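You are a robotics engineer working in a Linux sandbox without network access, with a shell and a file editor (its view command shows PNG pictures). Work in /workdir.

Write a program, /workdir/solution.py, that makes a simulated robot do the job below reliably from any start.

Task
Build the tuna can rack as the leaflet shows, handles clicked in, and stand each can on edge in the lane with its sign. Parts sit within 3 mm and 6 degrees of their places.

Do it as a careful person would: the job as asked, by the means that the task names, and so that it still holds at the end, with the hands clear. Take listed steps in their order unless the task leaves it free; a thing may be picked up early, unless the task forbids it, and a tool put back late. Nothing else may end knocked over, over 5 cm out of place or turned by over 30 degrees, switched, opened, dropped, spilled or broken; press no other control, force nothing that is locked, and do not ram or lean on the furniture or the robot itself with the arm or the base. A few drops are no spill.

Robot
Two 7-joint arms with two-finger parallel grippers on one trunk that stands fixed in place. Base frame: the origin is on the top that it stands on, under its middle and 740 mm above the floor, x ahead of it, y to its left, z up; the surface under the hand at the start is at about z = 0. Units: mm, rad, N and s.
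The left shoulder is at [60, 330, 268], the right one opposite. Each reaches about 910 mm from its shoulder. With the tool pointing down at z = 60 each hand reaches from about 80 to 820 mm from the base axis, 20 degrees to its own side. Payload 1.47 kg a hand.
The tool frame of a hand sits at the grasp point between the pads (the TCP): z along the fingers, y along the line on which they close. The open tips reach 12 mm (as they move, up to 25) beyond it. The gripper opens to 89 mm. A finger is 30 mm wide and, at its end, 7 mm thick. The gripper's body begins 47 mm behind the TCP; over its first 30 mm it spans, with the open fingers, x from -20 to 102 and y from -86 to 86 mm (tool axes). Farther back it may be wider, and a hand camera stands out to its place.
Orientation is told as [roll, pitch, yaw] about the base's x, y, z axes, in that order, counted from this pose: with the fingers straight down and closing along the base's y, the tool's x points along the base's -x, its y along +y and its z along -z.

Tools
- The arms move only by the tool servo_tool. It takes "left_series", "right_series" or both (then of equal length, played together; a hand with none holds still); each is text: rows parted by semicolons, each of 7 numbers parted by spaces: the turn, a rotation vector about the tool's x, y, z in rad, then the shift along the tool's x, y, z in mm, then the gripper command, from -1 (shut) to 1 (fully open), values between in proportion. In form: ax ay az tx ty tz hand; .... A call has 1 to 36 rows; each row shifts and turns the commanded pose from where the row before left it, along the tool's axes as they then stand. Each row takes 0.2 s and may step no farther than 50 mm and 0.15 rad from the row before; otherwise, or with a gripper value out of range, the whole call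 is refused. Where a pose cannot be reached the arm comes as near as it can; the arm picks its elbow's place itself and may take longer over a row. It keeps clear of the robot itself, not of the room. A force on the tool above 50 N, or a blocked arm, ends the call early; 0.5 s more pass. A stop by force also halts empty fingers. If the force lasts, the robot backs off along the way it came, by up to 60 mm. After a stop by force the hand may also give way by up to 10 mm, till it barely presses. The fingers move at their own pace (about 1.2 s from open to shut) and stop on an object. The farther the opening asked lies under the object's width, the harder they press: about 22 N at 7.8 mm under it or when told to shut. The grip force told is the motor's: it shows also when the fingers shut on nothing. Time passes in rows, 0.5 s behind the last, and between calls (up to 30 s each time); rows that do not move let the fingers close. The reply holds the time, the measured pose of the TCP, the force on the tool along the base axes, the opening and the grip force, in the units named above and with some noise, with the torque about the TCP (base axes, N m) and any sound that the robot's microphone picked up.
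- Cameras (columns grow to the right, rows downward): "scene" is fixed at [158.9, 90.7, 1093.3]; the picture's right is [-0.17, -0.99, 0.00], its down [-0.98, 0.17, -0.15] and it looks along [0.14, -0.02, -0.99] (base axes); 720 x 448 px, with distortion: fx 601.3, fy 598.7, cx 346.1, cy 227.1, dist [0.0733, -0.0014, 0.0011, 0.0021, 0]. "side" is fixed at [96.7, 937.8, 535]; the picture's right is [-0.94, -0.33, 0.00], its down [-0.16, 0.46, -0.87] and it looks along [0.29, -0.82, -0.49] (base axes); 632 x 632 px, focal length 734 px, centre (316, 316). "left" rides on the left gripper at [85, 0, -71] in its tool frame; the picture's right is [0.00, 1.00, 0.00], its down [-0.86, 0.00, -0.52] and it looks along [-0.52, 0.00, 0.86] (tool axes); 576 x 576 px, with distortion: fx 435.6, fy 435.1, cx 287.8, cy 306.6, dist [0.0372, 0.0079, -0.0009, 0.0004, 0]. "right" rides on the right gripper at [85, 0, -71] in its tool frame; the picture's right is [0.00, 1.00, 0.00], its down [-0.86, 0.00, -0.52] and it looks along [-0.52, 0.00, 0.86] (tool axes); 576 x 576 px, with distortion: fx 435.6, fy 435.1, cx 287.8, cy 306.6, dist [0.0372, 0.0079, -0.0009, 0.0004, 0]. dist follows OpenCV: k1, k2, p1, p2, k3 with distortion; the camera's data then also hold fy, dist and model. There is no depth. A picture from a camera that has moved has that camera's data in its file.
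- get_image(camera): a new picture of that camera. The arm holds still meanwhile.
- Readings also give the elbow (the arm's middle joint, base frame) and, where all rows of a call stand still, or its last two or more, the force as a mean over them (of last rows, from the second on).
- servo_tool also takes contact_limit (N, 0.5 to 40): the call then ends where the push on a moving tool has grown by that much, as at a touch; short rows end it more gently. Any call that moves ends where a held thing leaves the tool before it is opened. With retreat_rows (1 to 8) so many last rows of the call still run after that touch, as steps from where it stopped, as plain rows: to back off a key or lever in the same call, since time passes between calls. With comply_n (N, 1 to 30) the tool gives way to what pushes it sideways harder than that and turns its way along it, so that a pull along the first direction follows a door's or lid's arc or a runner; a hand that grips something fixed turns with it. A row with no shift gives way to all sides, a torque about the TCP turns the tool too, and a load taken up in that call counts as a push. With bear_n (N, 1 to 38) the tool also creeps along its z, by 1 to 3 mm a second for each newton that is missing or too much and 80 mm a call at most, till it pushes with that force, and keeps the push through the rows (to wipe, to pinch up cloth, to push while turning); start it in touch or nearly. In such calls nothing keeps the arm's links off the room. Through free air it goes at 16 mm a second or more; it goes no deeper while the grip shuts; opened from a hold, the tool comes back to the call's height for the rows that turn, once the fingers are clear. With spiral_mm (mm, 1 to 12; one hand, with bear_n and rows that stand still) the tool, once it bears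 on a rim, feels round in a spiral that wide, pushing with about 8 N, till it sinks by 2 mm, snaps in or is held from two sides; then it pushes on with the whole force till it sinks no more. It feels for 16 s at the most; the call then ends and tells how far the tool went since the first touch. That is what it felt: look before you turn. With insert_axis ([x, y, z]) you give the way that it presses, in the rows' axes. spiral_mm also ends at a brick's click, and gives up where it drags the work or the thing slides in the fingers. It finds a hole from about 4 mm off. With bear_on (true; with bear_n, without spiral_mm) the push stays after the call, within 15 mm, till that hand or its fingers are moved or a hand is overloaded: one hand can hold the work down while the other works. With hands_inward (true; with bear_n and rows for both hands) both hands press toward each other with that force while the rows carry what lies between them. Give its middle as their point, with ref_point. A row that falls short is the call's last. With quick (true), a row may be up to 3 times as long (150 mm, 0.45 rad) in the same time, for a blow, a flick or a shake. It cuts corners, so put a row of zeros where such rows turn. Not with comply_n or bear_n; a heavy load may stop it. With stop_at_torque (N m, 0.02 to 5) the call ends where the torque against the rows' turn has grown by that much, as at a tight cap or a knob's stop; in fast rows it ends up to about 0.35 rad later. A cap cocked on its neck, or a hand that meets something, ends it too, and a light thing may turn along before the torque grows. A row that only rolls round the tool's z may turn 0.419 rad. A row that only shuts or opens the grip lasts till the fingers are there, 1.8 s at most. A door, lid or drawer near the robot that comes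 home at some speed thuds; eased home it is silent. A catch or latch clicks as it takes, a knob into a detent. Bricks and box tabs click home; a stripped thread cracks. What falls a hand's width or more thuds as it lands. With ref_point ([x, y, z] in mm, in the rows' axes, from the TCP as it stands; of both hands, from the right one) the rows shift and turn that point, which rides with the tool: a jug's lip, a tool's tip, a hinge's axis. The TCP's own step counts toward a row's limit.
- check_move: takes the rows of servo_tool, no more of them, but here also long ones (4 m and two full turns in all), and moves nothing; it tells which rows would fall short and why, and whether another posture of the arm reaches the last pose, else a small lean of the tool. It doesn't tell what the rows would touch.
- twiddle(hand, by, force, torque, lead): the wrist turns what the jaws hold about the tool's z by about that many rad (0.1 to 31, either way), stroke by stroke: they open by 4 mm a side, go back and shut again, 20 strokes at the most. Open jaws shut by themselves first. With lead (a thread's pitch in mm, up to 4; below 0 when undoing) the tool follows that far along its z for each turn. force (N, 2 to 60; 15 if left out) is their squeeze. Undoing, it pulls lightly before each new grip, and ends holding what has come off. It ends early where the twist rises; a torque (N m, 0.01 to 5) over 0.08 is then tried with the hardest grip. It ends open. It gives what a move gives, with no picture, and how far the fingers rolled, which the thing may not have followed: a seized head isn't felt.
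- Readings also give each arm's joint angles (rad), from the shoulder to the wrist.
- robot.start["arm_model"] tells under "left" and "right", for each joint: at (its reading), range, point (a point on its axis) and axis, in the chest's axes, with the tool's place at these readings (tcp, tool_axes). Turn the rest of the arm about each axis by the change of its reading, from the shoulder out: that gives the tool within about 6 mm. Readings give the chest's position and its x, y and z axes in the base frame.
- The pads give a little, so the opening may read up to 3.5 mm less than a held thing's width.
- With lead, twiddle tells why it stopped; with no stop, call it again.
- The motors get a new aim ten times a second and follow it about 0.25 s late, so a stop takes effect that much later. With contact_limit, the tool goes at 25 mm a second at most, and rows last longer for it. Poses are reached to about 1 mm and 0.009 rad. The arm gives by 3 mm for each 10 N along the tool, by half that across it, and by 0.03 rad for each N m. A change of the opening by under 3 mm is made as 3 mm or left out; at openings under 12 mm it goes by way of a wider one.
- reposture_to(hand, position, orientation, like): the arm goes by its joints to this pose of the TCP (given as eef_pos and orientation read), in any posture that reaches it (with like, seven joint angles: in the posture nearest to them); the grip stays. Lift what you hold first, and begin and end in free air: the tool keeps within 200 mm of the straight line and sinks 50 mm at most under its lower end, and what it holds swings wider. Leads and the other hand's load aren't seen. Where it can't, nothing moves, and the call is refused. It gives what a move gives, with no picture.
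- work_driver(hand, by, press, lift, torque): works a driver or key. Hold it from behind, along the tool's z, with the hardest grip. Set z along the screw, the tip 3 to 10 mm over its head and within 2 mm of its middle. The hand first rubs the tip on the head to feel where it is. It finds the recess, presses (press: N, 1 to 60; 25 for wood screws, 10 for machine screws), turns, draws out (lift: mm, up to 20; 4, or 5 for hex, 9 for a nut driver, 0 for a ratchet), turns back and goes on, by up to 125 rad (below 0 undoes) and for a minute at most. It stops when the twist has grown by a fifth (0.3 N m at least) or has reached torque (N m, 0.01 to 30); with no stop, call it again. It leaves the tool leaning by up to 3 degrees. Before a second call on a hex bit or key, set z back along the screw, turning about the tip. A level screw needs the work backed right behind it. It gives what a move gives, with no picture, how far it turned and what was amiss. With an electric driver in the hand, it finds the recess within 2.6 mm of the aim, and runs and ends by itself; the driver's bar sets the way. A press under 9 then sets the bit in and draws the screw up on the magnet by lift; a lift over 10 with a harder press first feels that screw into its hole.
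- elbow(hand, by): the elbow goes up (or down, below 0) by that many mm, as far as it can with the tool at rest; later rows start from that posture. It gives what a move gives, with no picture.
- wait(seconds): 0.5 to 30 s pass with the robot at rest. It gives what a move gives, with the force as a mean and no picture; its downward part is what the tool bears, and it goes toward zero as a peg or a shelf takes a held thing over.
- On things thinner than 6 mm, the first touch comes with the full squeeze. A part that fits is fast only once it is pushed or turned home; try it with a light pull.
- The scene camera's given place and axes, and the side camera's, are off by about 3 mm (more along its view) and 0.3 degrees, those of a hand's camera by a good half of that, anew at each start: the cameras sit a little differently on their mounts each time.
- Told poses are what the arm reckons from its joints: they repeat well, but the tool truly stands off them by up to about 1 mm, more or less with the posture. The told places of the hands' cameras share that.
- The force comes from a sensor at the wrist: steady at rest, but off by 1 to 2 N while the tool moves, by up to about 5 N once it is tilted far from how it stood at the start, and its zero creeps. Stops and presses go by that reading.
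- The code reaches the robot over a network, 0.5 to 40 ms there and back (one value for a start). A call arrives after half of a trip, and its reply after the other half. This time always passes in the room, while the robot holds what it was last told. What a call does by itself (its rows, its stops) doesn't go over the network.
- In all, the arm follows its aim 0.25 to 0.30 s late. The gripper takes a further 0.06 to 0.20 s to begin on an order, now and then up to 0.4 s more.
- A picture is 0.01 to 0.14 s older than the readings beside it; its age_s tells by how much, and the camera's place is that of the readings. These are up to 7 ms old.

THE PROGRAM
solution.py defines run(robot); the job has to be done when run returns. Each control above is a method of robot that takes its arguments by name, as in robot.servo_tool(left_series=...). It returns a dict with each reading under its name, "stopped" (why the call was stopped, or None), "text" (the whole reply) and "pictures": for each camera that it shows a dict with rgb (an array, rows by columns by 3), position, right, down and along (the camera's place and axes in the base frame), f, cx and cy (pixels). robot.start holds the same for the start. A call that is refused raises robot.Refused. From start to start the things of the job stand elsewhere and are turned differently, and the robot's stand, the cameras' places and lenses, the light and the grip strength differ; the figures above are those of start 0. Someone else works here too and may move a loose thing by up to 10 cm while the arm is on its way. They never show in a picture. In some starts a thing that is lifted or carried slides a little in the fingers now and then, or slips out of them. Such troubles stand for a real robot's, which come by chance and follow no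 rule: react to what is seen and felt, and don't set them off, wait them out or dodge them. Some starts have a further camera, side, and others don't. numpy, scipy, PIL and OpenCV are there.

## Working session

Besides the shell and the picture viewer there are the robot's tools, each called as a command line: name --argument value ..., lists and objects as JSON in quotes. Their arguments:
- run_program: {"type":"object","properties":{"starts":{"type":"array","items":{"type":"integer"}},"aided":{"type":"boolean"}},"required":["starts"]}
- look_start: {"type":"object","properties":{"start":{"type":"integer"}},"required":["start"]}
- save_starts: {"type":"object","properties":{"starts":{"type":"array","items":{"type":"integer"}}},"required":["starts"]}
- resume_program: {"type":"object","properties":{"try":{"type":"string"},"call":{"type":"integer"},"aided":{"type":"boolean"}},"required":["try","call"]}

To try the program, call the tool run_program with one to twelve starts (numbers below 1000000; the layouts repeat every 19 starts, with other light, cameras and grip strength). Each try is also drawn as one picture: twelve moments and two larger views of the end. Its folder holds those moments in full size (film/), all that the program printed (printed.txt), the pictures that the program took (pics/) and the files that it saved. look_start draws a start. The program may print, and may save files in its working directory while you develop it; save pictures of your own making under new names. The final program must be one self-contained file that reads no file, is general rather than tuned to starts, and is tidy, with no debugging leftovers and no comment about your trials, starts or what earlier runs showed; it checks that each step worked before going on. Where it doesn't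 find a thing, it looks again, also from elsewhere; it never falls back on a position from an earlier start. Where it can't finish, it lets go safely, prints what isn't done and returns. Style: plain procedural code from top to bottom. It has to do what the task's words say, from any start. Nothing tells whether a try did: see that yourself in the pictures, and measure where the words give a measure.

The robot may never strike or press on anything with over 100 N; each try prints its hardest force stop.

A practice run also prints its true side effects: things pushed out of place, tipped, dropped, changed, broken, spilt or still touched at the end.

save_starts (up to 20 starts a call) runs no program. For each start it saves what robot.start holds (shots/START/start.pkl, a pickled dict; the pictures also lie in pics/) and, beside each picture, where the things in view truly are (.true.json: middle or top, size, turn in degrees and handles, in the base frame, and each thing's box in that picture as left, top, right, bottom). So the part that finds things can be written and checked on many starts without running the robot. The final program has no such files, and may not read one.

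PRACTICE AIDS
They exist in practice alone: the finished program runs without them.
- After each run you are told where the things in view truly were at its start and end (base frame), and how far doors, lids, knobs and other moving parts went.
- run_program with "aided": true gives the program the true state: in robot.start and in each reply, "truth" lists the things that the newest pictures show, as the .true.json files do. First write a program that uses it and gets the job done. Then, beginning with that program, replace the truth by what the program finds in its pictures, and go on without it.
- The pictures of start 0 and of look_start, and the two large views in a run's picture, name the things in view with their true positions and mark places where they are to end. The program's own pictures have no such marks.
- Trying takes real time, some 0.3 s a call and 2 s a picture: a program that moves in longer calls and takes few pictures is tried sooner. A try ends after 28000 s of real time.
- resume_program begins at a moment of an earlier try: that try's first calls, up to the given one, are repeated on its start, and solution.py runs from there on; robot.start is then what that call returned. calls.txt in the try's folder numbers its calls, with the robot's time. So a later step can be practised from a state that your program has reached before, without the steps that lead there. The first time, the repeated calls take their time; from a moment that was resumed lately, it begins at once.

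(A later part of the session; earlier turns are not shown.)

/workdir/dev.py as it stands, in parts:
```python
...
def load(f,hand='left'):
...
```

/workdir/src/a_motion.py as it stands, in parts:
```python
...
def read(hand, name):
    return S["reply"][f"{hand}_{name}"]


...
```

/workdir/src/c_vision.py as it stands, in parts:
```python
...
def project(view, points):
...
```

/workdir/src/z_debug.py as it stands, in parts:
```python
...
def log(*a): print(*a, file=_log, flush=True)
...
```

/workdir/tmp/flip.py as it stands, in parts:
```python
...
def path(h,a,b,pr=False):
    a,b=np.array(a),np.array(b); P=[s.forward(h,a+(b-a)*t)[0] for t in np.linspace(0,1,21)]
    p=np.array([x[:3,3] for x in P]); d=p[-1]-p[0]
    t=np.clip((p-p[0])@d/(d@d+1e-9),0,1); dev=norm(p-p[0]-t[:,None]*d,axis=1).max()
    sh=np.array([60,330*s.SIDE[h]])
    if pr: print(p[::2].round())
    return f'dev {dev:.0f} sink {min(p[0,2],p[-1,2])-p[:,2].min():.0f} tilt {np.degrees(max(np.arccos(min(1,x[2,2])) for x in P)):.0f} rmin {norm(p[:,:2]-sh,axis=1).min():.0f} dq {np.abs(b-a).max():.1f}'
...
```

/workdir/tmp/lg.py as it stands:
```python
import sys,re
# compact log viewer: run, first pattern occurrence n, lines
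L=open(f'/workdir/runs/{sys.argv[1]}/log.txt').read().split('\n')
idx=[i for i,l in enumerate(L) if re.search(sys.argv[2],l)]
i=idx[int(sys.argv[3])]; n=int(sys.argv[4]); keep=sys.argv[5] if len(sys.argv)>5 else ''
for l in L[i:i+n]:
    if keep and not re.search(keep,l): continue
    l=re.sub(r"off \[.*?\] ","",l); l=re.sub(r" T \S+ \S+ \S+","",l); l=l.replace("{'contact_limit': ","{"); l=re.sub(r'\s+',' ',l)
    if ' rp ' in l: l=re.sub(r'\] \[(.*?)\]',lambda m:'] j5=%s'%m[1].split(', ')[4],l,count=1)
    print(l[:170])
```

```bash
cd /workdir; python3 tmp/lg.py 029_start103 "PICK 5" 0 75 | cut -c1-150; grep -n "  base " runs/029_start103/log.txt | cut -c1-120 | tail -22
```

```text
PICK 5 rail None
 t248.7 l [283.9 115.0 169.8 | 3 2 -1639] F -0.1 0.1 0.3 w 20.0 0.0 
 t249.4 l [284.0 114.9 169.6 | 2 2 -1639] F -0.1 -0.1 0.5 w 20.0 0.1 
 t251.6 l rp [225.3 430.8 170.0 | 0 0 -2] j5=0.024 w 20.0 
 t252.7 l [225.6 430.9 169.8 | 0 -3 -2] F -0.1 -0.1 0.4 w 20.0 0.1 
 look v021 left pick rail
 sight rail [245.0 430.6 9.9 | -1 -0 1569] moved [-0.2 0.3 -0.1 | -1 -0 -0] share 0.73 
 t253.7 l [225.1 430.6 200.1 | 0 -5 -2] F -0.4 -0.3 0.4 w 20.0 0.1 
 t258.6 l rp [245.0 423.6 200.0 | 0 0 1569] j5=2.634 w 20.0 
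 t260.2 l [244.8 423.7 99.0 | -2 0 1569] F -0.1 -0.3 0.4 w 20.0 0.1 
 t261.3 l [244.9 398.4 98.9 | -2 0 1569] F 0.1 0.1 0.7 w 20.0 0.0 
 look v022 left pick rail
 sight rail [244.1 431.5 10.2 | 0 0 1568] moved [1.0 1.0 0.2 | 0 0 -1] share 0.52 
 t262.4 l [244.2 424.3 79.3 | -2 2 1569] F -0.1 -0.2 0.6 w 20.0 0.1 
 t264.2 l [244.2 423.5 47.4 | -2 0 1569] F 0.2 0.1 0.6 w 20.0 0.0 {6} 
 t265.5 l [244.1 423.5 47.3 | -2 0 1569] F -0.1 0.0 0.6 w 6.0 27.5 
 t266.5 l [244.1 423.6 68.2 | -2 0 1569] F -0.1 -0.1 0.0 w 6.0 26.9 
 t267.6 l [244.3 423.8 200.0 | -2 0 1569] F 0.1 0.0 0.1 w 6.0 27.0 
 t274.0 l rp [433.1 111.2 200.0 | 0 0 -1641] j5=-0.005 w 6.0 
 t275.6 l [433.0 111.4 107.2 | 2 -4 -1637] F 0.2 0.2 0.3 w 6.0 27.6 
 look v023 left put rail
 held rail [7.1 -0.6 -37.3 | -0 -0 -3] moved [-0.0 -0.6 -0.0 | -0 -0 -3] share 0.46 
 base [346.6 111.3 14.4 | 3 7 -1639] moved [-1.2 0.2 0.0 | 3 7 2] share 0.77 
 t276.5 l [417.2 103.6 107.3 | 2 -4 -1639] F 0.0 0.1 0.1 w 6.0 27.4 
 t277.4 l [417.8 103.5 98.2 | 2 -4 -1637] F -0.1 0.2 0.1 w 6.0 27.5 {5} 
 t279.7 l [417.8 103.5 84.0 | 2 -2 -1637] F -0.1 0.1 0.7 w 6.0 27.5 {3} TOUCH 
 slide 0.3
 t280.4 l [417.9 103.8 88.2 | 2 -4 -1637] F 0.2 0.1 -0.2 w 6.0 26.8 
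 INSERT rail
 t281.7 l rel [-0.7 0.1 34.2 | 2 -4 -1] F 0.1 0.2 0.3 w 6.0 27.5 {15} 
 t282.5 l rel [-0.4 -0.1 34.3 | 2 -4 -1] F 0.1 0.0 0.1 w 6.0 27.3 
 t284.1 l rel [0.4 0.2 28.2 | 2 -4 -1] F -0.8 -0.1 0.4 w 6.0 27.2 {5} TOUCH 
 t284.9 l rel [0.4 0.2 31.2 | 2 -4 -1] F -0.1 -0.1 0.0 w 6.0 27.1 
 t285.6 l rel [-0.0 1.6 34.3 | 2 -4 -1] F 0.1 0.0 0.1 w 6.0 27.3 {15} 
 t286.4 l rel [0.1 1.5 34.1 | 2 -4 -1] F 0.0 -0.1 0.2 w 6.0 27.2 
 t289.4 l rel [-0.2 1.8 16.2 | 2 -2 -1] F 0.0 -0.1 1.3 w 6.0 27.5 {5} TOUCH 
 t290.1 l rel [-0.1 1.5 18.9 | 2 -4 -1] F -0.1 -0.1 0.0 w 6.0 26.9 
 t290.9 l rel [1.0 2.1 19.2 | 2 -4 -1] F -0.2 -0.2 -0.1 w 6.0 27.1 
 t292.3 l rel [1.3 1.7 16.2 | 2 -2 -1] F 0.1 0.6 0.9 w 6.0 27.3 {5} TOUCH 
 t293.1 l rel [1.6 1.7 19.1 | 2 -2 -1] F -0.2 0.3 -0.1 w 6.0 27.6 
 t293.9 l rel [-1.1 1.3 19.2 | 2 -5 -3] F -0.1 -1.7 0.3 w 6.0 27.2 
 t295.3 l rel [-0.8 1.3 16.3 | 2 -2 -1] F 0.0 -0.3 1.2 w 6.0 27.1 {5} TOUCH 
 t296.1 l rel [-1.7 1.0 19.1 | 2 -5 -1] F -0.5 -1.4 -0.6 w 6.0 27.0 
 t296.8 l rel [2.0 1.8 19.1 | 2 -2 -1] F 0.1 1.0 0.1 w 6.0 27.0 
 t298.2 l rel [1.8 1.2 16.3 | 2 -2 -1] F -0.1 0.8 1.1 w 6.0 26.8 {5} TOUCH 
 t298.9 l rel [2.5 1.3 19.0 | 2 -0 -1] F 0.1 1.8 -0.3 w 6.0 27.4 
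 t299.7 l rel [-1.8 1.7 19.4 | 3 -5 -3] F 0.1 -2.0 0.4 w 6.0 27.7 
 t301.1 l rel [-2.2 1.7 16.2 | 2 -2 -1] F 0.2 -1.2 1.1 w 6.0 27.5 {5} TOUCH 
 t301.8 l rel [-2.4 1.4 19.1 | 2 -3 -1] F -0.5 -0.4 -0.2 w 6.0 27.1 
 t302.6 l rel [3.1 1.5 19.2 | 2 -0 -1] F 0.1 2.0 0.8 w 6.0 26.9 
 t303.9 l rel [3.5 1.6 16.2 | 2 -2 -1] F -0.1 1.1 0.8 w 6.0 27.5 {5} TOUCH 
 t304.6 l rel [3.4 1.6 19.6 | 2 -2 -1] F -0.3 0.3 0.0 w 6.0 26.8 
 t305.4 l rel [-3.0 1.4 19.6 | 1 -7 -1] F -0.7 -2.1 1.0 w 6.0 27.6 
 t306.9 l rel [-3.5 1.7 16.3 | 2 -2 -1] F -0.1 -1.1 0.8 w 6.0 27.0 {5} TOUCH 
 t307.6 l rel [-4.1 1.2 19.0 | 2 -3 -1] F -0.4 -1.2 -0.4 w 6.0 27.0 
 t308.4 l rel [-0.4 1.6 18.9 | 2 -0 -1] F 0.3 1.7 0.3 w 6.0 27.2 
 t309.8 l rel [-0.6 1.5 16.3 | 2 -2 -1] F -0.3 0.7 1.4 w 6.0 27.2 {5} TOUCH 
 t310.6 l rel [-0.2 1.7 18.7 | 2 -0 -1] F -0.1 1.7 -0.4 w 6.0 27.6 
 -> True
 t311.8 l [435.6 112.4 72.8 | 2 0 -1637] F -0.4 0.1 0.4 w 14.0 0.0 
 t312.9 l [432.5 105.7 97.5 | 2 0 -1637] F 0.0 0.2 0.4 w 14.0 0.0 
 t314.3 l [432.5 105.7 97.5 | 2 0 -1639] F 0.3 0.0 0.1 w 0.0 22.7 
 t317.0 l [433.7 105.1 77.0 | 7 -5 -1638] F 0.2 -0.1 1.1 w 0.0 22.8 {8} TOUCH 
 t318.3 l [432.9 105.6 106.1 | 0 0 -1639] F -0.1 0.2 0.2 w 20.0 0.1 
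 pressed rail 8 height 1.1
STATE 6 after call 240
PICK 6 handle dark
 found handle dark [455.1 300.3 11.5 | 0 0 -3] [345.0 300.6 11.5 | 0 0 -5]
 t319.6 l [433.2 106.5 169.7 | 2 0 -1637] F 0.0 0.0 0.3 w 20.0 0.1 
 t320.8 l [433.5 106.4 170.0 | 2 0 -1637] F -0.2 -0.1 0.2 w 26.0 0.0 
 t323.7 l rp [455.1 300.3 170.0 | 0 0 3138] j5=-0.014 w 26.0 
 t325.1 l [455.6 300.4 123.1 | 2 0 3140] F 0.0 -0.1 0.5 w 26.0 0.1 
 look v024 left pick handle
 sight handle [454.4 300.9 11.5 | -0 0 3139] moved [0.7 -0.7 0.0 | -0 0 1] share 0.50 
 t326.0 l [454.1 301.0 103.5 | 2 0 3140] F 0.0 -0.2 0.3 w 26.0 0.1 
479:  base [345.9 111.7 13.5 | -11 0 -1625] moved [-0.2 -0.2 -0.2 | -11 0 -0] share 0.68 
502:  base [345.7 111.7 13.7 | -12 -1 -1625] moved [0.0 -0.2 0.1 | -12 -1 -0] share 0.68 
539:  base [345.7 111.0 13.8 | 4 -4 -1623] moved [0.7 0.0 0.2 | 4 -4 2] share 0.47 
545:  base [344.7 110.9 14.0 | -1 -2 -1623] moved [-1.4 5.0 0.0 | -1 -2 -17] share 0.57 
546:  base [357.3 110.2 14.2 | 0 2 1520] moved [0.4 2.3 0.2 | 0 2 -16] share 0.35 
547:  base [376.1 109.3 14.5 | 13 3 1515] moved [-0.5 1.5 0.5 | 13 3 14] share 0.34 
548:  base [411.1 143.2 14.9 | 1 -4 -1] moved [-0.6 1.5 0.9 | 1 -4 -1] share 0.16 
549:  base [451.2 143.4 14.6 | 5 -4 -2] moved [1.5 1.7 0.6 | 5 -4 -2] share 0.17 
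550:  base [391.7 143.1 15.1 | -0 -4 -2] moved [-4.0 1.4 1.1 | -0 -4 -2] share 0.16 
551:  base [416.6 166.8 16.0 | -2 -1 -3136] moved [-4.9 -1.1 2.0 | -2 -1 6] share 0.17 
552:  base [433.4 143.2 15.0 | -1 -4 -1] moved [-2.3 1.5 1.0 | -1 -4 -1] share 0.17 
557:  base [345.9 110.8 13.6 | 2 -5 -1622] moved [0.1 1.2 -0.4 | 2 -5 1] share 0.48 
584:  base [346.5 111.0 13.6 | -5 -4 -1624] moved [-0.2 0.6 -0.0 | -5 -4 -2] share 0.66 
598:  base [346.3 111.1 13.8 | -5 -5 -1624] moved [-0.1 -0.1 0.3 | -5 -5 -0] share 0.63 
612:  base [346.4 111.0 13.7 | -5 -5 -1624] moved [0.1 0.1 -0.2 | -5 -5 -0] share 0.64 
626:  base [346.3 111.1 13.8 | -5 -5 -1623] moved [-0.1 -0.1 0.1 | -5 -5 0] share 0.65 
640:  base [346.4 111.0 13.8 | -5 -4 -1624] moved [0.1 0.1 0.0 | -5 -4 -1] share 0.64 
654:  base [346.5 111.0 13.7 | -5 -4 -1624] moved [-0.0 0.1 -0.1 | -5 -4 0] share 0.63 
668:  base [346.4 111.1 13.7 | -5 -4 -1624] moved [-0.0 -0.1 0.0 | -5 -4 -0] share 0.65 
682:  base [346.5 111.0 13.8 | -4 -4 -1624] moved [0.0 0.1 0.0 | -4 -4 0] share 0.64 
695:  base [346.5 111.1 13.5 | -4 -4 -1623] moved [-0.0 0.0 -0.2 | -4 -4 0] share 0.63 
708:  base [346.5 111.1 13.8 | -5 -4 -1624] moved [-0.0 -0.1 0.3 | -5 -4 -0] share 0.64 
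```

View /workdir/runs/029_start103/film.png

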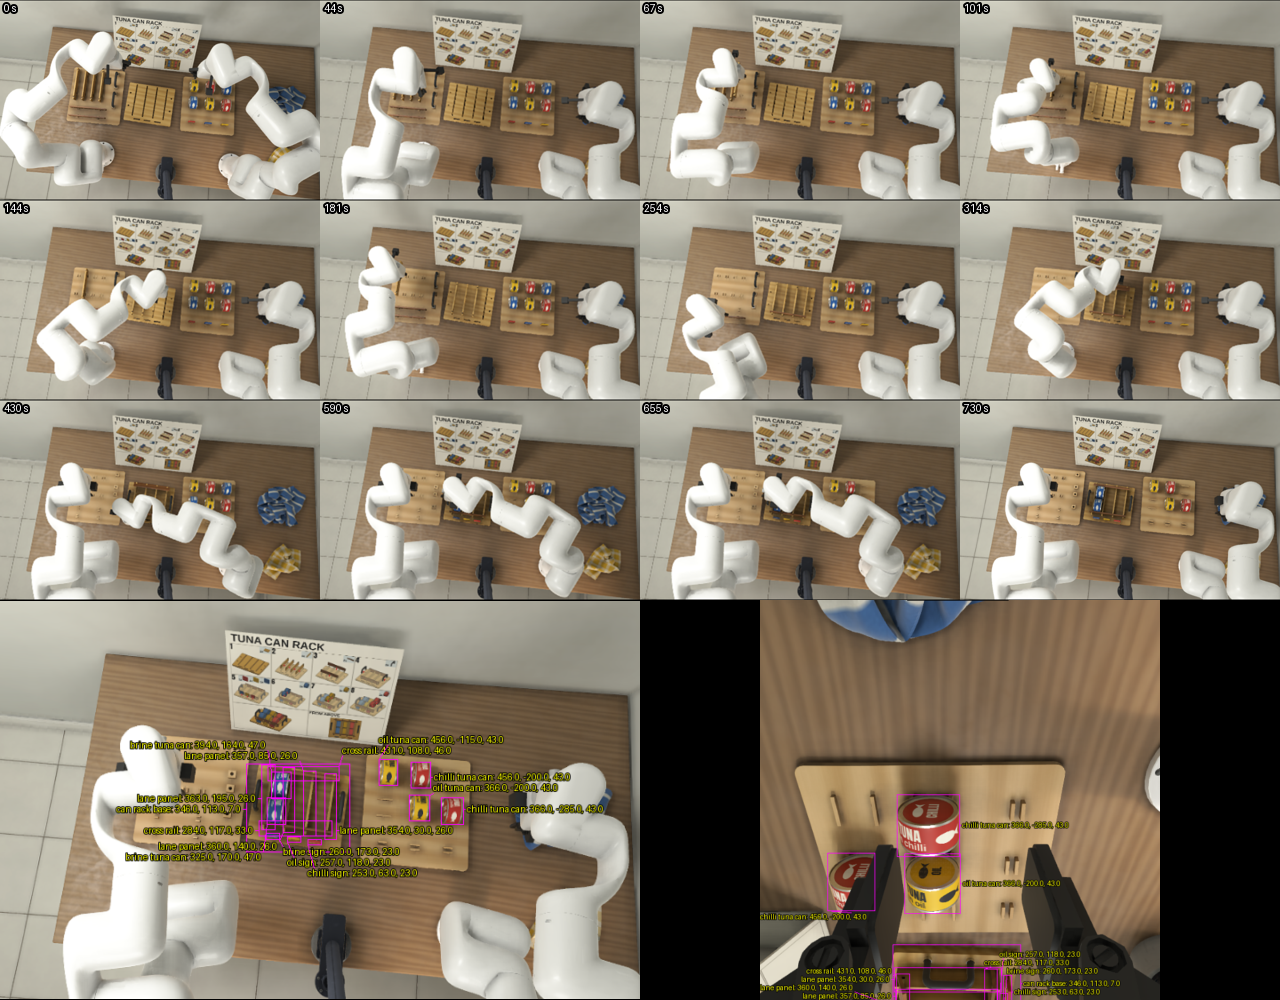

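```bash
cd /workdir; grep -n "look\|  base" runs/029_start103/log.txt | sed -n '28,50p' | cut -c1-130; python3 - <<'E'
import cv2,numpy as np
r='runs/029_start103/'
ims=[cv2.imread(r+'v%03d.png'%i) for i in (23,25,27)]
cv2.imwrite('tmp/m.png',np.hstack(ims))
E
```

```text
101:  look v013 left put panel
103:  base [344.2 110.9 14.0 | 3 -3 -1646] moved [0.4 2.2 -0.0 | 3 -3 -10] share 0.78 
129:  look v014 left pick panel
138:  look v015 left put panel
140:  base [345.5 110.9 14.1 | 2 -1 -1647] moved [-0.2 1.2 0.1 | 2 -1 -1] share 0.81 
166:  look v016 left pick panel
175:  look v017 left put panel
177:  base [345.8 111.0 13.5 | 1 -6 -1647] moved [-0.1 0.3 -0.6 | 1 -6 0] share 0.75 
203:  look v018 left pick rail
208:  look v019 left pick rail
217:  look v020 left put rail
219:  base [346.3 110.2 14.3 | 1 2 -1641] moved [0.8 0.6 0.8 | 1 2 6] share 0.83 
242:  look v021 left pick rail
248:  look v022 left pick rail
257:  look v023 left put rail
259:  base [346.6 111.3 14.4 | 3 7 -1639] moved [-1.2 0.2 0.0 | 3 7 2] share 0.77 
309:  look v024 left pick handle
318:  look v025 left put handle
320:  base [346.5 112.6 14.1 | 2 -3 -1628] moved [-1.3 -0.2 -0.2 | 2 -3 11] share 0.56 
347:  look v026 left pick handle
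356:  look v027 left put handle
358:  base [347.0 112.8 13.8 | 3 -4 -1628] moved [-0.2 0.5 -0.4 | 3 -4 0] share 0.59 
384:  look v028 right pick sign
```

View /workdir/tmp/m.png

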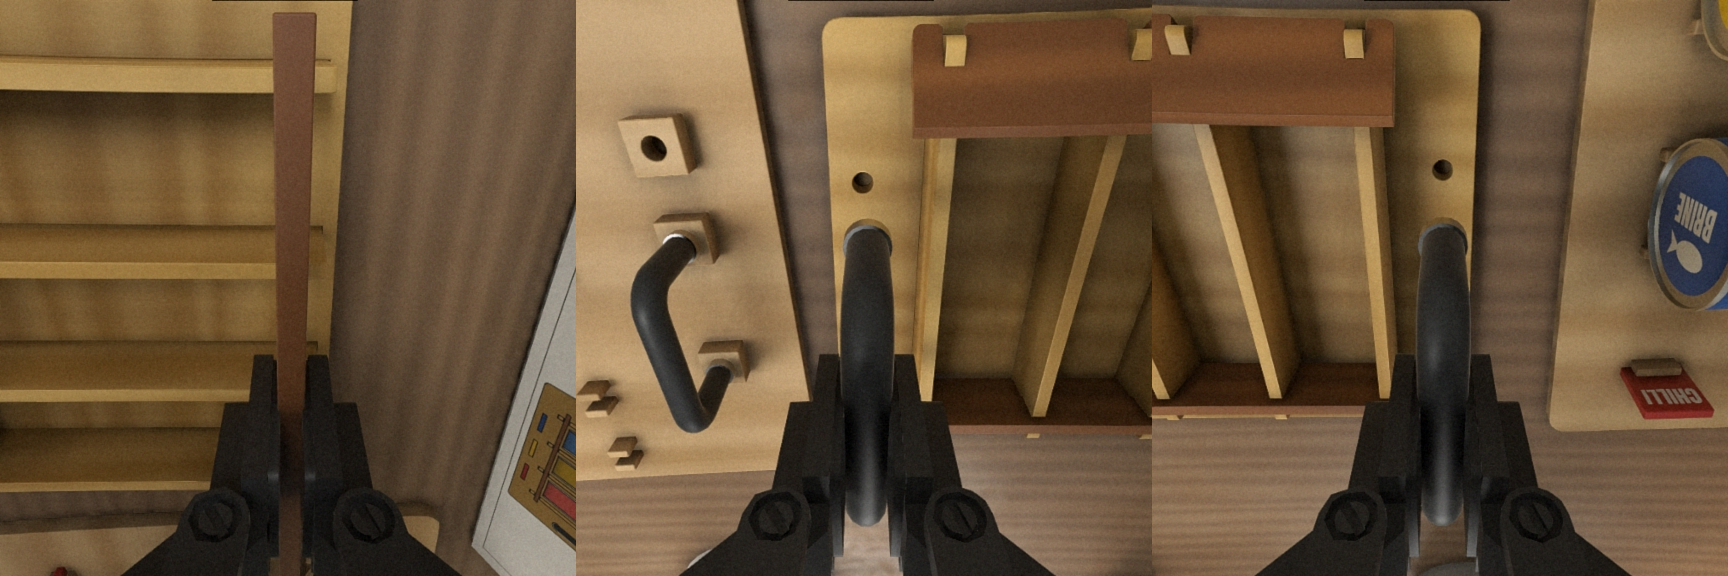

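```bash
cd /workdir; cat > tmp/rails.py <<'E'
import glob,re,sys
for f in sorted(glob.glob('runs/0%s_*/log.txt'%sys.argv[1])):
    L=open(f).read().split('\n'); out=[]
    for i,l in enumerate(L):
        if 'INSERT rail' in l:
            s=[]
            for m in L[i+1:]:
                if '->' in m: break
                g=re.search(r"rel \[(\S+) (\S+) (\S+) .*'contact_limit': 5",m)
                if g: s.append('%s,%s:%s'%g.groups())
            if len(s)>1: out.append(' '.join(s[:6]))
            else: out.append('.')
    print(f.split('/')[1],' | '.join(out))
E
python3 tmp/rails.py '2[1479]' | grep ':' | cut -c1-220; python3 tmp/rails.py '2[1479]' | grep -c . ; python3 tmp/lg.py 029_start107 "PICK 8" 0 80 | cut -c1-150
```

```text
024_start57 -0.5,0.2:15.3 0.6,-0.3:14.8 -1.8,-0.3:13.6 1.9,-0.0:13.9 -3.1,0.1:14.0 2.5,0.2:16.3 | .
024_start58 . | -0.2,-0.1:27.9 -0.1,1.2:28.8 -0.2,-1.0:14.1 0.7,-1.0:14.2 -1.2,-1.0:6.9
024_start59 . | 0.4,-0.4:27.3 -0.3,1.4:16.0 0.9,1.7:16.2 -0.9,1.6:15.9 2.5,1.6:16.2 -1.2,1.3:15.9 | .
024_start60 . | 0.6,-0.2:27.6 0.4,1.6:15.9 1.7,2.0:15.9 -0.5,1.9:16.1 2.0,2.0:15.9 -1.9,1.8:15.9
024_start61 . | -0.2,-0.0:27.7 -0.5,1.3:16.0 0.6,0.9:16.2 -1.3,1.0:16.0 2.0,1.2:16.2 -2.3,1.5:16.3
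024_start62 . | -0.1,0.0:14.7 0.8,-0.0:7.5
024_start63 -0.8,0.1:27.1 -0.9,1.3:15.9 0.7,2.0:16.0 -1.9,1.6:15.9 1.8,2.1:16.2 -2.3,1.5:18.1 | .
024_start65 . | 0.2,0.2:15.4 1.2,-0.3:15.0 -0.9,0.1:14.4 2.2,0.0:16.6 -2.1,0.0:14.0 4.2,0.3:13.9
024_start66 0.5,0.4:14.2 1.6,1.0:13.5 -1.2,0.2:7.3 | -0.4,0.2:14.8 0.8,0.1:14.5 -1.1,-0.0:13.8 1.7,0.5:14.7 -2.4,0.3:13.7 4.0,0.1:13.7
024_start68 . | -0.5,0.0:15.4 1.2,0.3:13.9 -1.4,0.5:13.8 2.1,-0.1:14.0 -2.8,-0.1:14.0 3.5,-0.3:14.0
027_start0 -0.8,0.1:14.4 0.8,-0.1:7.4 | .
027_start1 . | -0.8,0.1:27.7 -0.7,0.8:13.9 1.0,1.2:13.9 -1.6,0.7:7.0
027_start14 -0.5,0.1:13.2 1.0,-0.2:13.4 -1.3,0.1:6.5
027_start17 -0.5,0.0:15.0 0.9,0.2:7.4 | -0.5,-0.1:15.1 1.0,0.7:7.0
027_start7 0.6,-0.2:15.0 1.5,0.2:14.5 -0.8,0.0:6.3 | -0.4,0.1:15.2 0.6,0.2:14.4 -1.0,0.1:7.8
029_start100 -0.3,-0.1:13.9 0.9,0.0:13.1 -1.3,-0.1:14.1 2.7,0.2:6.4 | 0.2,0.4:27.0 -0.2,0.6:14.0 1.5,1.0:6.9
029_start101 0.3,-0.0:14.5 1.3,0.0:7.2 | .
029_start103 . | 0.4,0.2:28.2 -0.2,1.8:16.2 1.3,1.7:16.2 -0.8,1.3:16.3 1.8,1.2:16.3 -2.2,1.7:16.2
029_start105 . | -0.6,-0.1:27.0 0.6,1.2:7.9
029_start106 -0.7,-0.3:14.0 0.9,-0.5:14.0 -1.3,0.1:6.9 | -0.1,-0.0:28.2 -0.0,0.7:13.9 0.5,0.9:14.2 -1.7,1.0:7.1
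029_start107 . | 0.5,0.2:15.1 1.3,-0.3:13.1 -1.2,-0.1:14.1 2.1,0.0:15.1 -2.6,0.1:14.0 4.3,0.1:14.0
029_start108 . | 0.2,0.0:27.5 -0.5,1.4:15.9 0.7,1.0:16.0 -0.5,1.4:15.8 2.4,1.7:16.0 -1.7,1.7:16.2
029_start109 . | -0.1,0.2:15.1 0.6,0.4:14.5 -1.0,-0.0:15.4 2.5,0.1:14.3 -2.8,0.1:14.2 3.7,0.2:14.2
029_start110 . | -0.4,-0.0:15.5 0.7,-0.2:15.7 -1.0,-0.2:15.4 2.3,0.1:14.4 -2.9,-0.0:13.9 3.7,0.3:14.1
40
PICK 8 sign blue
 t525.3 l [314.9 41.2 170.5 | -2 2 -3107] F -0.1 0.3 0.5 w 19.9 0.1 
 t527.1 l rp [330.0 380.0 250.0 | 0 0 -1571] j5=0.002 w 19.9 
 t528.3 l [330.5 380.0 250.3 | -2 -3 -1569] F -0.1 0.0 1.0 w 19.9 0.1 
 t532.5 r rp [373.4 -290.1 340.0 | 0 0 2020] j5=-0.005 w 88.8 
 t533.6 r [373.7 -290.3 339.5 | 0 2 2017] F -0.4 0.4 0.0 w 88.8 0.0 
 t534.4 r [373.7 -290.3 339.5 | 0 2 2017] F -0.4 0.3 -0.1 w 88.8 0.1 
 look v035 right pick sign
 t538.1 r rp [286.6 -109.9 340.0 | 0 0 -1122] j5=-0.007 w 88.8 
 t539.3 r [286.7 -110.0 339.6 | 2 -3 -1128] F -0.8 0.4 0.2 w 88.8 0.2 
 t540.1 r [286.6 -110.0 339.6 | 2 -3 -1128] F -0.8 0.4 0.2 w 88.8 0.0 
 look v036 right pick sign
 found sign blue [215.5 -149.8 10.0 | 0 0 1576]
 t542.5 r [286.6 -110.0 339.5 | 2 -3 -1122] F -0.7 0.5 -0.3 w 19.5 0.0 
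 t544.0 r rp [215.5 -149.8 170.0 | 0 0 -1565] j5=0.007 w 19.5 
 t545.4 r [215.2 -150.3 100.8 | 2 0 -1560] F -0.2 0.2 -0.1 w 19.5 0.1 
 look v037 right pick sign
 sight sign [215.5 -149.6 9.6 | 0 0 -1564] moved [-0.2 0.1 -0.4 | 0 0 1] share 0.74 
 t546.5 r [215.5 -150.1 80.9 | 2 0 -1560] F -0.4 0.3 -0.5 w 19.5 0.1 
 t548.3 r [215.9 -149.7 50.5 | 2 0 -1560] F -0.3 0.5 0.0 w 19.5 0.0 {6} 
 t549.7 r [215.6 -149.8 50.4 | 0 0 -1560] F -1.8 0.3 -0.2 w 6.1 26.5 
 t550.7 r [215.4 -149.9 71.3 | 2 0 -1560] F -0.4 0.4 -0.6 w 6.1 27.4 
 t551.9 r [215.7 -149.5 169.9 | 2 0 -1560] F -0.2 0.5 -0.1 w 6.1 26.8 
 t554.8 r rp [206.8 203.0 170.0 | 0 0 -1534] j5=0.003 w 6.1 
LOST [207.4 201.8 122.2 | -2 -2 -1532] stopped in row 4 (right hand): the held thing left the tool; the commanded pose is now the measured one thud
 t557.9 r [206.5 202.5 122.2 | -2 -2 -1532] F -0.5 0.4 -0.4 w 12.0 0.0 
 t558.8 r [206.9 201.9 170.0 | -2 0 -1532] F -0.6 0.1 0.1 w 12.0 0.0 
 t560.0 l [330.7 379.7 250.2 | -2 -3 -1569] F 0.0 0.0 0.8 w 31.9 0.1 
 t560.8 l rp [330.0 380.0 250.0 | 0 0 -1571] j5=0.0 w 31.9 
 t562.0 l [330.7 379.7 250.2 | -2 -3 -1569] F 0.0 -0.1 1.0 w 31.9 0.0 
STATE 8 after call 421
PICK 8 sign blue
 t564.6 r rp [330.0 -380.0 250.0 | 0 0 -1571] j5=-0.002 w 12.0 
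 t565.8 r [330.4 -380.1 250.0 | 2 -5 -1571] F -0.3 0.7 0.3 w 12.0 0.1 
 t569.5 l rp [202.7 113.1 280.0 | 0 0 855] j5=-0.003 w 31.9 
 t570.7 l [202.9 113.1 279.9 | -2 -1 859] F 0.1 0.1 0.6 w 31.9 0.0 
 t572.3 l [202.9 113.1 279.9 | -2 -1 859] F 0.1 0.3 0.7 w 88.8 0.0 
 look v038 left pick sign
 t574.7 l rp [301.5 120.0 280.0 | 0 0 2426] j5=0.012 w 88.8 
 t575.9 l [301.5 119.4 280.5 | 2 -3 2424] F -0.3 -0.1 0.8 w 88.8 0.1 
 t576.6 l [301.5 119.4 280.4 | 2 -3 2424] F -0.2 -0.1 1.0 w 88.8 0.0 
 look v039 left pick sign
 t579.0 l rp [294.6 218.8 280.0 | 0 0 -2287] j5=-0.007 w 88.8 
 t580.2 l [294.8 218.7 280.3 | 0 -1 -2290] F 0.2 0.0 0.8 w 88.8 0.1 
 t581.0 l [294.8 218.7 280.3 | 0 -1 -2290] F 0.3 0.0 0.8 w 88.8 0.1 
 look v040 left pick sign
 found can blue
 fallen sign [206.3 182.1 23.1 | -261 1410 1334] core [205.8 199.8 25.8]
 SEARCHED call 435
 GRAB
 grabbed False
 SHOVE (65, 0)
 t613.0 l [294.8 218.7 280.2 | 2 -1 -2290] F 0.2 0.2 0.7 w 0.0 20.2 
 t617.5 l rp [205.8 199.8 200.0 | 0 0 -1807] j5=2.627 w 0.0 
 t618.9 l [205.6 199.9 139.9 | -2 0 -1808] F 0.1 -0.2 0.7 w 0.0 20.5 
 t623.8 l [206.2 199.6 65.6 | -2 0 -1810] F 0.0 0.2 1.3 w 0.0 21.5 {4} TOUCH 
 t624.6 l [206.3 199.6 65.6 | -1 0 -1808] F -0.2 0.7 4.3 w 0.0 22.2 
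 t631.8 l [221.4 264.0 63.6 | -1 0 -1808] F 0.1 0.3 0.8 w 0.0 20.0 {15} 
 FIND BASE
 t633.1 l [221.0 264.7 200.3 | 0 0 -1810] F -0.3 -0.3 0.6 w 0.0 20.0 
 t637.1 l rp [262.8 103.5 300.0 | 0 0 929] j5=0.007 w 0.0 
 t638.3 l [262.7 103.3 300.2 | -3 0 929] F 0.3 0.1 0.7 w 0.0 20.4 
 look v041 left pick sign
 base [299.6 151.5 13.9 | -7 0 -1534] moved [0.0 -1.1 -0.1 | -7 0 2] share 0.71 
 base [323.9 152.5 13.4 | 6 -2 1609] moved [1.0 0.8 -0.6 | 6 -2 3] share 0.63 
 base [301.7 96.4 14.3 | -10 -1 -1533] moved [1.2 0.9 0.3 | -10 -1 3] share 0.45 
 base [300.6 125.4 13.7 | -12 -8 -1535] moved [0.1 -0.2 -0.3 | -12 -8 1] share 0.30 
 base [298.4 182.8 14.1 | -11 1 -1535] moved [-3.3 -0.2 0.1 | -11 1 1] share 0.31 
 base [319.1 126.4 12.1 | 7 3 1605] moved [0.9 -0.4 -1.9 | 7 3 -1] share 0.21 
 base [326.2 97.7 13.1 | 6 -4 1610] moved [0.1 0.5 -0.9 | 6 -4 4] share 0.39 
 base [297.7 200.2 14.2 | -9 1 -1533] moved [-0.7 -1.0 0.2 | -9 1 3] share 0.36 
 t641.7 l rp [186.0 103.0 280.0 | 0 0 780] j5=0.005 w 0.0 
 t642.8 l [186.0 102.8 280.1 | 4 0 780] F 0.2 0.1 0.7 w 0.0 19.9 
 t644.8 l [186.0 102.8 280.0 | 4 0 780] F 0.3 -0.1 0.8 w 88.8 0.1 
 look v042 left pick sign
 t647.2 l rp [285.0 102.5 280.0 | 0 0 2351] j5=-0.005 w 88.8 
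 t648.4 l [285.3 103.0 280.0 | 0 -4 2351] F 0.3 0.1 0.9 w 88.8 0.0 
 t649.1 l [285.3 103.0 280.0 | 0 -4 2351] F 0.2 0.1 0.8 w 88.8 0.0 
 look v043 left pick sign
 t651.5 l rp [285.6 201.5 280.0 | 0 0 -2362] j5=0.017 w 88.8 
```

```bash
cd /workdir; for s in 109 110; do python3 tmp/lg.py 029_start$s "INSERT rail" 1 42 | cut -c1-110 | sed 's/ w 6.*{/ {/; s/ w 6.*//' ; done; grep -h "pressed rail" runs/02[49]_*/log.txt | awk '{print $5}' | sort -n | tr '\n' ' '
```

```text
 INSERT rail
 t352.5 l rel [0.8 -0.2 33.8 | 1 2 1] F -0.3 0.3 -0.2 {15} 
 t353.2 l rel [0.5 0.2 33.8 | 1 2 1] F -0.4 0.4 -0.2
 t356.3 l rel [-0.1 0.2 15.1 | 1 3 0] F -0.8 0.5 0.3 {5} TOUCH 
 t357.1 l rel [-0.1 0.1 18.3 | 1 2 2] F -0.4 0.5 -0.4
 t357.8 l rel [1.3 0.1 18.0 | 1 2 2] F -0.5 0.2 -0.4
 t359.3 l rel [0.6 0.4 14.5 | 1 2 2] F -0.5 0.6 -0.3 {5} TOUCH 
 t360.1 l rel [1.6 -0.0 17.6 | 3 2 3] F -1.7 0.3 -0.6
 t360.8 l rel [-1.1 -0.0 18.3 | 1 2 2] F -1.5 1.2 0.3
 t362.2 l rel [-1.0 -0.0 15.4 | 1 2 2] F -1.0 1.0 0.7 {5} TOUCH 
 t362.9 l rel [-1.1 0.2 18.2 | 1 2 2] F -0.6 0.5 -0.1
 t363.7 l rel [2.9 0.1 18.3 | 3 1 0] F -1.7 0.0 0.3
 t365.2 l rel [2.5 0.1 14.3 | 1 -0 1] F -0.6 0.5 0.9 {5} TOUCH 
 t366.0 l rel [2.3 0.4 17.1 | 1 2 1] F -0.3 0.1 -0.5
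 t366.7 l rel [-2.6 0.0 16.8 | 1 2 1] F -0.6 0.2 -0.1
 t368.2 l rel [-2.8 0.1 14.2 | 1 2 1] F -0.5 0.2 0.7 {5} TOUCH 
 t368.9 l rel [-2.7 0.3 17.3 | 1 2 1] F -0.3 0.4 0.1
 t369.7 l rel [3.3 0.2 17.2 | 1 2 1] F -1.2 0.2 0.1
 t371.2 l rel [3.7 0.2 14.2 | 1 2 1] F -0.8 0.4 0.7 {5} TOUCH 
 t371.9 l rel [3.6 0.2 17.4 | 1 2 1] F -0.5 0.3 -0.1
 t372.7 l rel [-3.8 0.3 17.0 | 1 2 1] F -0.3 0.4 -0.1
 t374.1 l rel [-3.6 0.0 14.3 | 1 2 1] F -0.8 0.2 0.4 {5} TOUCH 
 t374.9 l rel [-3.6 0.0 17.2 | 1 2 1] F -0.3 0.2 -0.2
 t375.6 l rel [0.2 -0.1 16.9 | 1 2 1] F -1.1 0.1 -0.3
 t377.4 l rel [0.2 0.1 7.5 | 1 2 1] F -0.4 0.4 0.1 {5} 
 -> True
 t378.5 l [389.2 94.1 61.1 | 0 2 1600] F -0.2 0.4 0.2 w 14.1 0.1 
 t379.9 l [389.2 101.4 97.0 | 0 2 1600] F -0.4 0.1 -0.1 w 14.1 0.2 
 t381.1 l [389.1 101.4 96.9 | 0 2 1600] F -0.4 -0.1 0.0 w 0.0 16.6 
 t383.8 l [390.0 100.8 74.2 | 0 2 1600] F -1.0 0.2 0.6 w 0.0 17.5 {8} TOUCH 
 t385.1 l [389.7 100.7 105.2 | 0 2 1600] F -0.2 0.3 0.2 w 20.0 0.0 
 pressed rail 8 height -1.0
STATE 6 after call 272
PICK 6 handle dark
 found handle dark [403.9 286.1 11.5 | 0 0 -7] [294.0 287.0 11.5 | 0 0 -5]
 t386.4 l [388.6 101.0 170.2 | -2 3 1600] F -0.5 0.4 -0.2 w 20.0 0.1 
 t387.6 l [388.8 101.1 170.0 | -2 1 1600] F -0.4 0.2 -0.2 w 25.9 0.0 
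 t389.5 l rp [403.9 286.1 170.0 | 0 0 3134] j5=-0.007 w 25.9 
 t390.9 l [403.2 286.3 123.4 | 2 2 3135] F -0.3 0.3 0.2 w 25.9 0.0 
 look v032 left pick handle
 sight handle [409.5 286.6 11.4 | 0 0 3134] moved [-5.7 -0.5 -0.1 | 0 0 -1] share 0.45 
 t391.8 l [409.4 286.4 103.7 | 2 0 3135] F -0.2 0.3 0.3 w 25.9 0.0 
 INSERT rail
 t285.9 l rel [0.2 -0.2 33.7 | 4 2 -2] F -0.1 0.0 -0.7 {15} 
 t286.6 l rel [-0.0 -0.0 33.7 | 2 2 -3] F -0.1 0.0 -0.7
 t289.6 l rel [-0.4 -0.0 15.5 | 3 2 -2] F -0.6 0.2 0.0 {5} TOUCH 
 t290.4 l rel [-0.4 0.1 18.3 | 3 2 -3] F 0.0 -0.2 -0.7
 t291.1 l rel [1.5 -0.0 18.1 | 2 2 -3] F -0.2 -0.4 -0.7
 t292.5 l rel [0.7 -0.2 15.7 | 3 2 -3] F -0.6 -0.1 -0.3 {5} TOUCH 
 t293.3 l rel [1.9 -0.2 18.4 | 3 3 -3] F -0.1 -0.3 -0.5
 t294.0 l rel [-1.1 -0.3 18.6 | 2 2 -3] F 0.0 0.3 -0.4
 t295.4 l rel [-1.0 -0.2 15.4 | 3 2 -3] F -0.4 0.3 -0.1 {5} TOUCH 
 t296.1 l rel [-1.0 -0.2 18.7 | 3 2 -3] F -0.1 0.1 -0.7
 t296.9 l rel [1.8 -0.3 18.7 | 2 3 -3] F -0.2 -1.6 -0.7
 t298.4 l rel [2.3 0.1 14.4 | 3 2 -3] F 0.0 -0.2 -0.6 {5} TOUCH 
 t299.1 l rel [3.2 0.3 17.7 | 3 2 -3] F 0.0 0.0 -0.6
 t299.8 l rel [-2.7 0.1 17.9 | 2 2 -3] F 0.1 0.0 -0.4
 t301.4 l rel [-2.9 -0.0 13.9 | 3 2 -3] F -0.4 0.2 0.4 {5} TOUCH 
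 t302.1 l rel [-2.7 0.1 17.0 | 2 2 -3] F 0.1 -0.3 -0.6
 t302.8 l rel [4.2 0.4 16.5 | 3 2 -3] F -0.2 -0.2 -0.5
 t304.2 l rel [3.7 0.3 14.1 | 4 2 -1] F -0.3 -0.2 0.2 {5} TOUCH 
 t304.9 l rel [3.9 0.3 17.1 | 4 2 -3] F 0.0 -0.3 -0.8
 t305.7 l rel [-3.7 0.2 17.1 | 2 2 -3] F 0.1 0.0 -0.7
 t306.8 l rel [-4.1 0.1 16.0 | 4 2 -3] F -0.3 -0.1 -0.5 {5} TOUCH 
 t307.6 l rel [-4.0 -0.0 19.1 | 2 2 -3] F -0.2 -0.1 -0.5
 t308.3 l rel [-0.2 0.1 18.8 | 2 2 -3] F 0.0 -0.2 -0.6
 t310.0 l rel [-0.1 0.4 7.2 | 4 2 -3] F 0.1 0.0 -0.5 {5} 
 -> True
 t311.0 l [377.9 74.2 60.7 | 2 2 1494] F 0.1 -0.2 -0.3 w 14.0 0.2 
 t312.3 l [379.0 81.4 98.0 | 2 4 1494] F 0.0 -0.1 -0.6 w 14.0 0.0 
 t313.5 l [378.9 81.4 97.9 | 2 4 1494] F 0.1 -0.1 -0.6 w 0.0 22.7 
 t316.2 l [378.6 81.1 74.3 | 2 2 1494] F -0.4 -0.2 0.8 w 0.0 21.9 {8} TOUCH 
 t317.5 l [377.8 81.2 105.5 | 2 2 1496] F -0.1 -0.2 -0.4 w 20.0 0.0 
 pressed rail 8 height -1.1
STATE 6 after call 240
PICK 6 handle dark
 found handle dark [399.0 290.8 11.5 | 0 0 13] [288.8 289.3 11.5 | 0 0 11]
 t318.7 l [377.8 81.4 169.4 | 0 4 1496] F -0.1 0.0 -0.4 w 20.0 0.1 
 t319.7 l [378.1 81.2 169.7 | 0 4 1496] F -0.1 -0.1 -0.5 w 26.0 0.1 
 t321.7 l rp [399.0 290.8 170.0 | 0 0 -3128] j5=-0.002 w 26.0 
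 t323.0 l [398.7 291.0 123.7 | -2 4 -3126] F 0.0 -0.2 -0.1 w 26.0 0.0 
 look v024 left pick handle
 sight handle [397.4 289.0 11.4 | -0 0 -3130] moved [1.6 1.7 -0.1 | -0 0 -2] share 0.53 
 t323.9 l [397.4 288.6 103.7 | -1 3 -3128] F -0.2 -0.1 -0.4 w 26.0 0.0 
-2.0 -1.8 -1.7 -1.7 -1.6 -1.6 -1.6 -1.6 -1.5 -1.5 -1.5 -1.4 -1.3 -1.3 -1.3 -1.3 -1.3 -1.2 -1.2 -1.2 -1.2 -1.2 -1.1 -1.1 -1.1 -1.1 -1.0 -1.0 -1.0 -0.9 -0.9 -0.9 -0.9 -0.9 -0.9 -0.9 -0.8 -0.8 -0.8 -0.7 -0.6 -0.5 -0.4 -0.3 0.6 1.1 12.2 
```

```bash
cd /workdir; cat tmp/slips.py | head -30; python3 - <<'E'
import glob,re
for f in sorted(glob.glob('/workdir/runs/0[12][0489]_*/log.txt')):
    if not re.search('018|019|024|029',f): continue
    L=open(f).read().split('\n'); ev=[]; step=None; lifts=0
    for l in L:
        m=re.match(r'PICK (\d+)',l)
        if m: step=m[1]
        m=re.match(r'  slide (\S+)',l)
        if m and float(m[1])>1.5: ev.append('s%s:%s'%(step,m[1]))
        if l.startswith('LOST'): ev.append('L%s@%s'%(step,l.split()[3]))
    print(f.split('/')[3],step,*ev[:12])
E
```

```text
import sys,re
for d in sys.argv[1:]:
    L=open(d+'/log.txt').read().split('\n'); load=False; out=[]; n=None; t0=0
    for i,l in enumerate(L):
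        if l.startswith('PICK'): n=l[5:]; load=False
        m=re.match(r'   t([\d.]+) .* w ([\d.]+) ([\d.]+)?',l)
        if m:
            t,w,f=float(m[1]),float(m[2]),float(m[3]) if m[3] else None
            if not load and f and f>15 and w>3: load=True; w0=w; t0=t; f0=f
            elif load and w>w0+2.2: load=False
            elif load and (abs(w-w0)>0.35 or (f is not None and f<f0-5)): out.append(f'{n} +{t-t0:.1f}s w{w} f{f}')
        m=re.match(r'  slide (\S+)',l)
        if m and abs(float(m[1]))>1.6: out.append(f'{n} slide {m[1]}')
        m=re.match(r'  held (\w+).*truth-est \S+ \S+ (\S+) yaw \S+ tilt (\S+)',l)
        if m and (abs(float(m[2]))>1.6 or m[1]!='can' and int(m[3])>1): out.append(f'{n} heldz {m[2]} tilt {m[3]}')
        if l.startswith('LOST'): out.append(f'{n} LOST')
    print(d[5:],'; '.join(out[:9]))
018_start20 16
018_start23 16
018_start26 16
018_start29 0
018_start33 16
018_start37 16
019_start29 16 s0:3.2 s1:3.6
019_start38 5
019_start40 5
019_start41 16
019_start43 16 L0@109.7 s2:2.8
019_start44 8
019_start46 3 s1:3.1 L2@170.2
019_start47 16
019_start48 4 L4@199.6
019_start49 5 s1:4.9 L4@370.1
019_start50 16
019_start53 16
024_start57 16 L2@74.4 s4:3.2
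024_start58 16 s8:7.8
024_start59 8 L8@340.0
024_start60 8 L8@75.2
024_start61 16 s8:8.8
024_start62 12 L5@68.4 s5:4.3 L8@91.2 L12@340.2
024_start63 12 s1:4.6 s1:4.9 s3:6.3 L8@105.2 s10:2.5 L12@340.0
024_start64 3 s1:5.4 s2:4.5 L3@169.8 L3@207.9 L3@71.6 L3@339.8
024_start65 8 L8@339.9
024_start66 12 s3:2.0 s3:5.6 s8:4.7 L10@86.1 L12@339.9
024_start67 16
024_start68 12 L12@340.0
029_start100 16 s8:6.6
029_start101 16 s8:2.3 s8:2.5
029_start102 16 s2:9.3 L2@108.4
029_start103 12 s10:3.1 L12@168.3
029_start104 16
029_start105 16
029_start106 16
029_start107 8 s1:4.2 L8@122.2 L8@279.9
029_start108 16 s2:2.7 s4:4.7 s6:3.5
029_start109 16
029_start110 16
029_start111 16 L1@170.0 s2:2.5 s5:6.7 s8:4.4 s9:4.9
```

```bash
cd /workdir; python3 - <<'E'
import cv2,numpy as np,pickle,sys
sys.path.insert(0,'.')
r='runs/029_start107/'
import os
os.chdir('tmp')
exec(open('../src/a_motion.py').read()+open('../src/b_shapes.py').read()+open('../src/c_vision.py').read())
ims=[]
for i,p in ((36,(215,-150,28)),(35,(215,-150,28)),(37,(215,-150,28)),(38,(206,200,26)),(39,(206,200,26)),(40,(206,200,26)),(42,(206,200,26)),(43,(206,200,26))):
    im=cv2.imread('../'+r+'v%03d.png'%i); v=pickle.load(open('../'+r+'v%03d.pkl'%i,'rb'))
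    u=project(v,np.array([p],float))[0].astype(int); h=60 if i!=37 else 90
    im=cv2.copyMakeBorder(im,h,h,h,h,0); ims.append(cv2.resize(im[u[1]:u[1]+2*h,u[0]:u[0]+2*h],(360,360),interpolation=cv2.INTER_CUBIC))
cv2.imwrite('m.png',np.vstack([np.hstack(ims[:4]),np.hstack(ims[4:])]))
E
```

```text
(no output)
```

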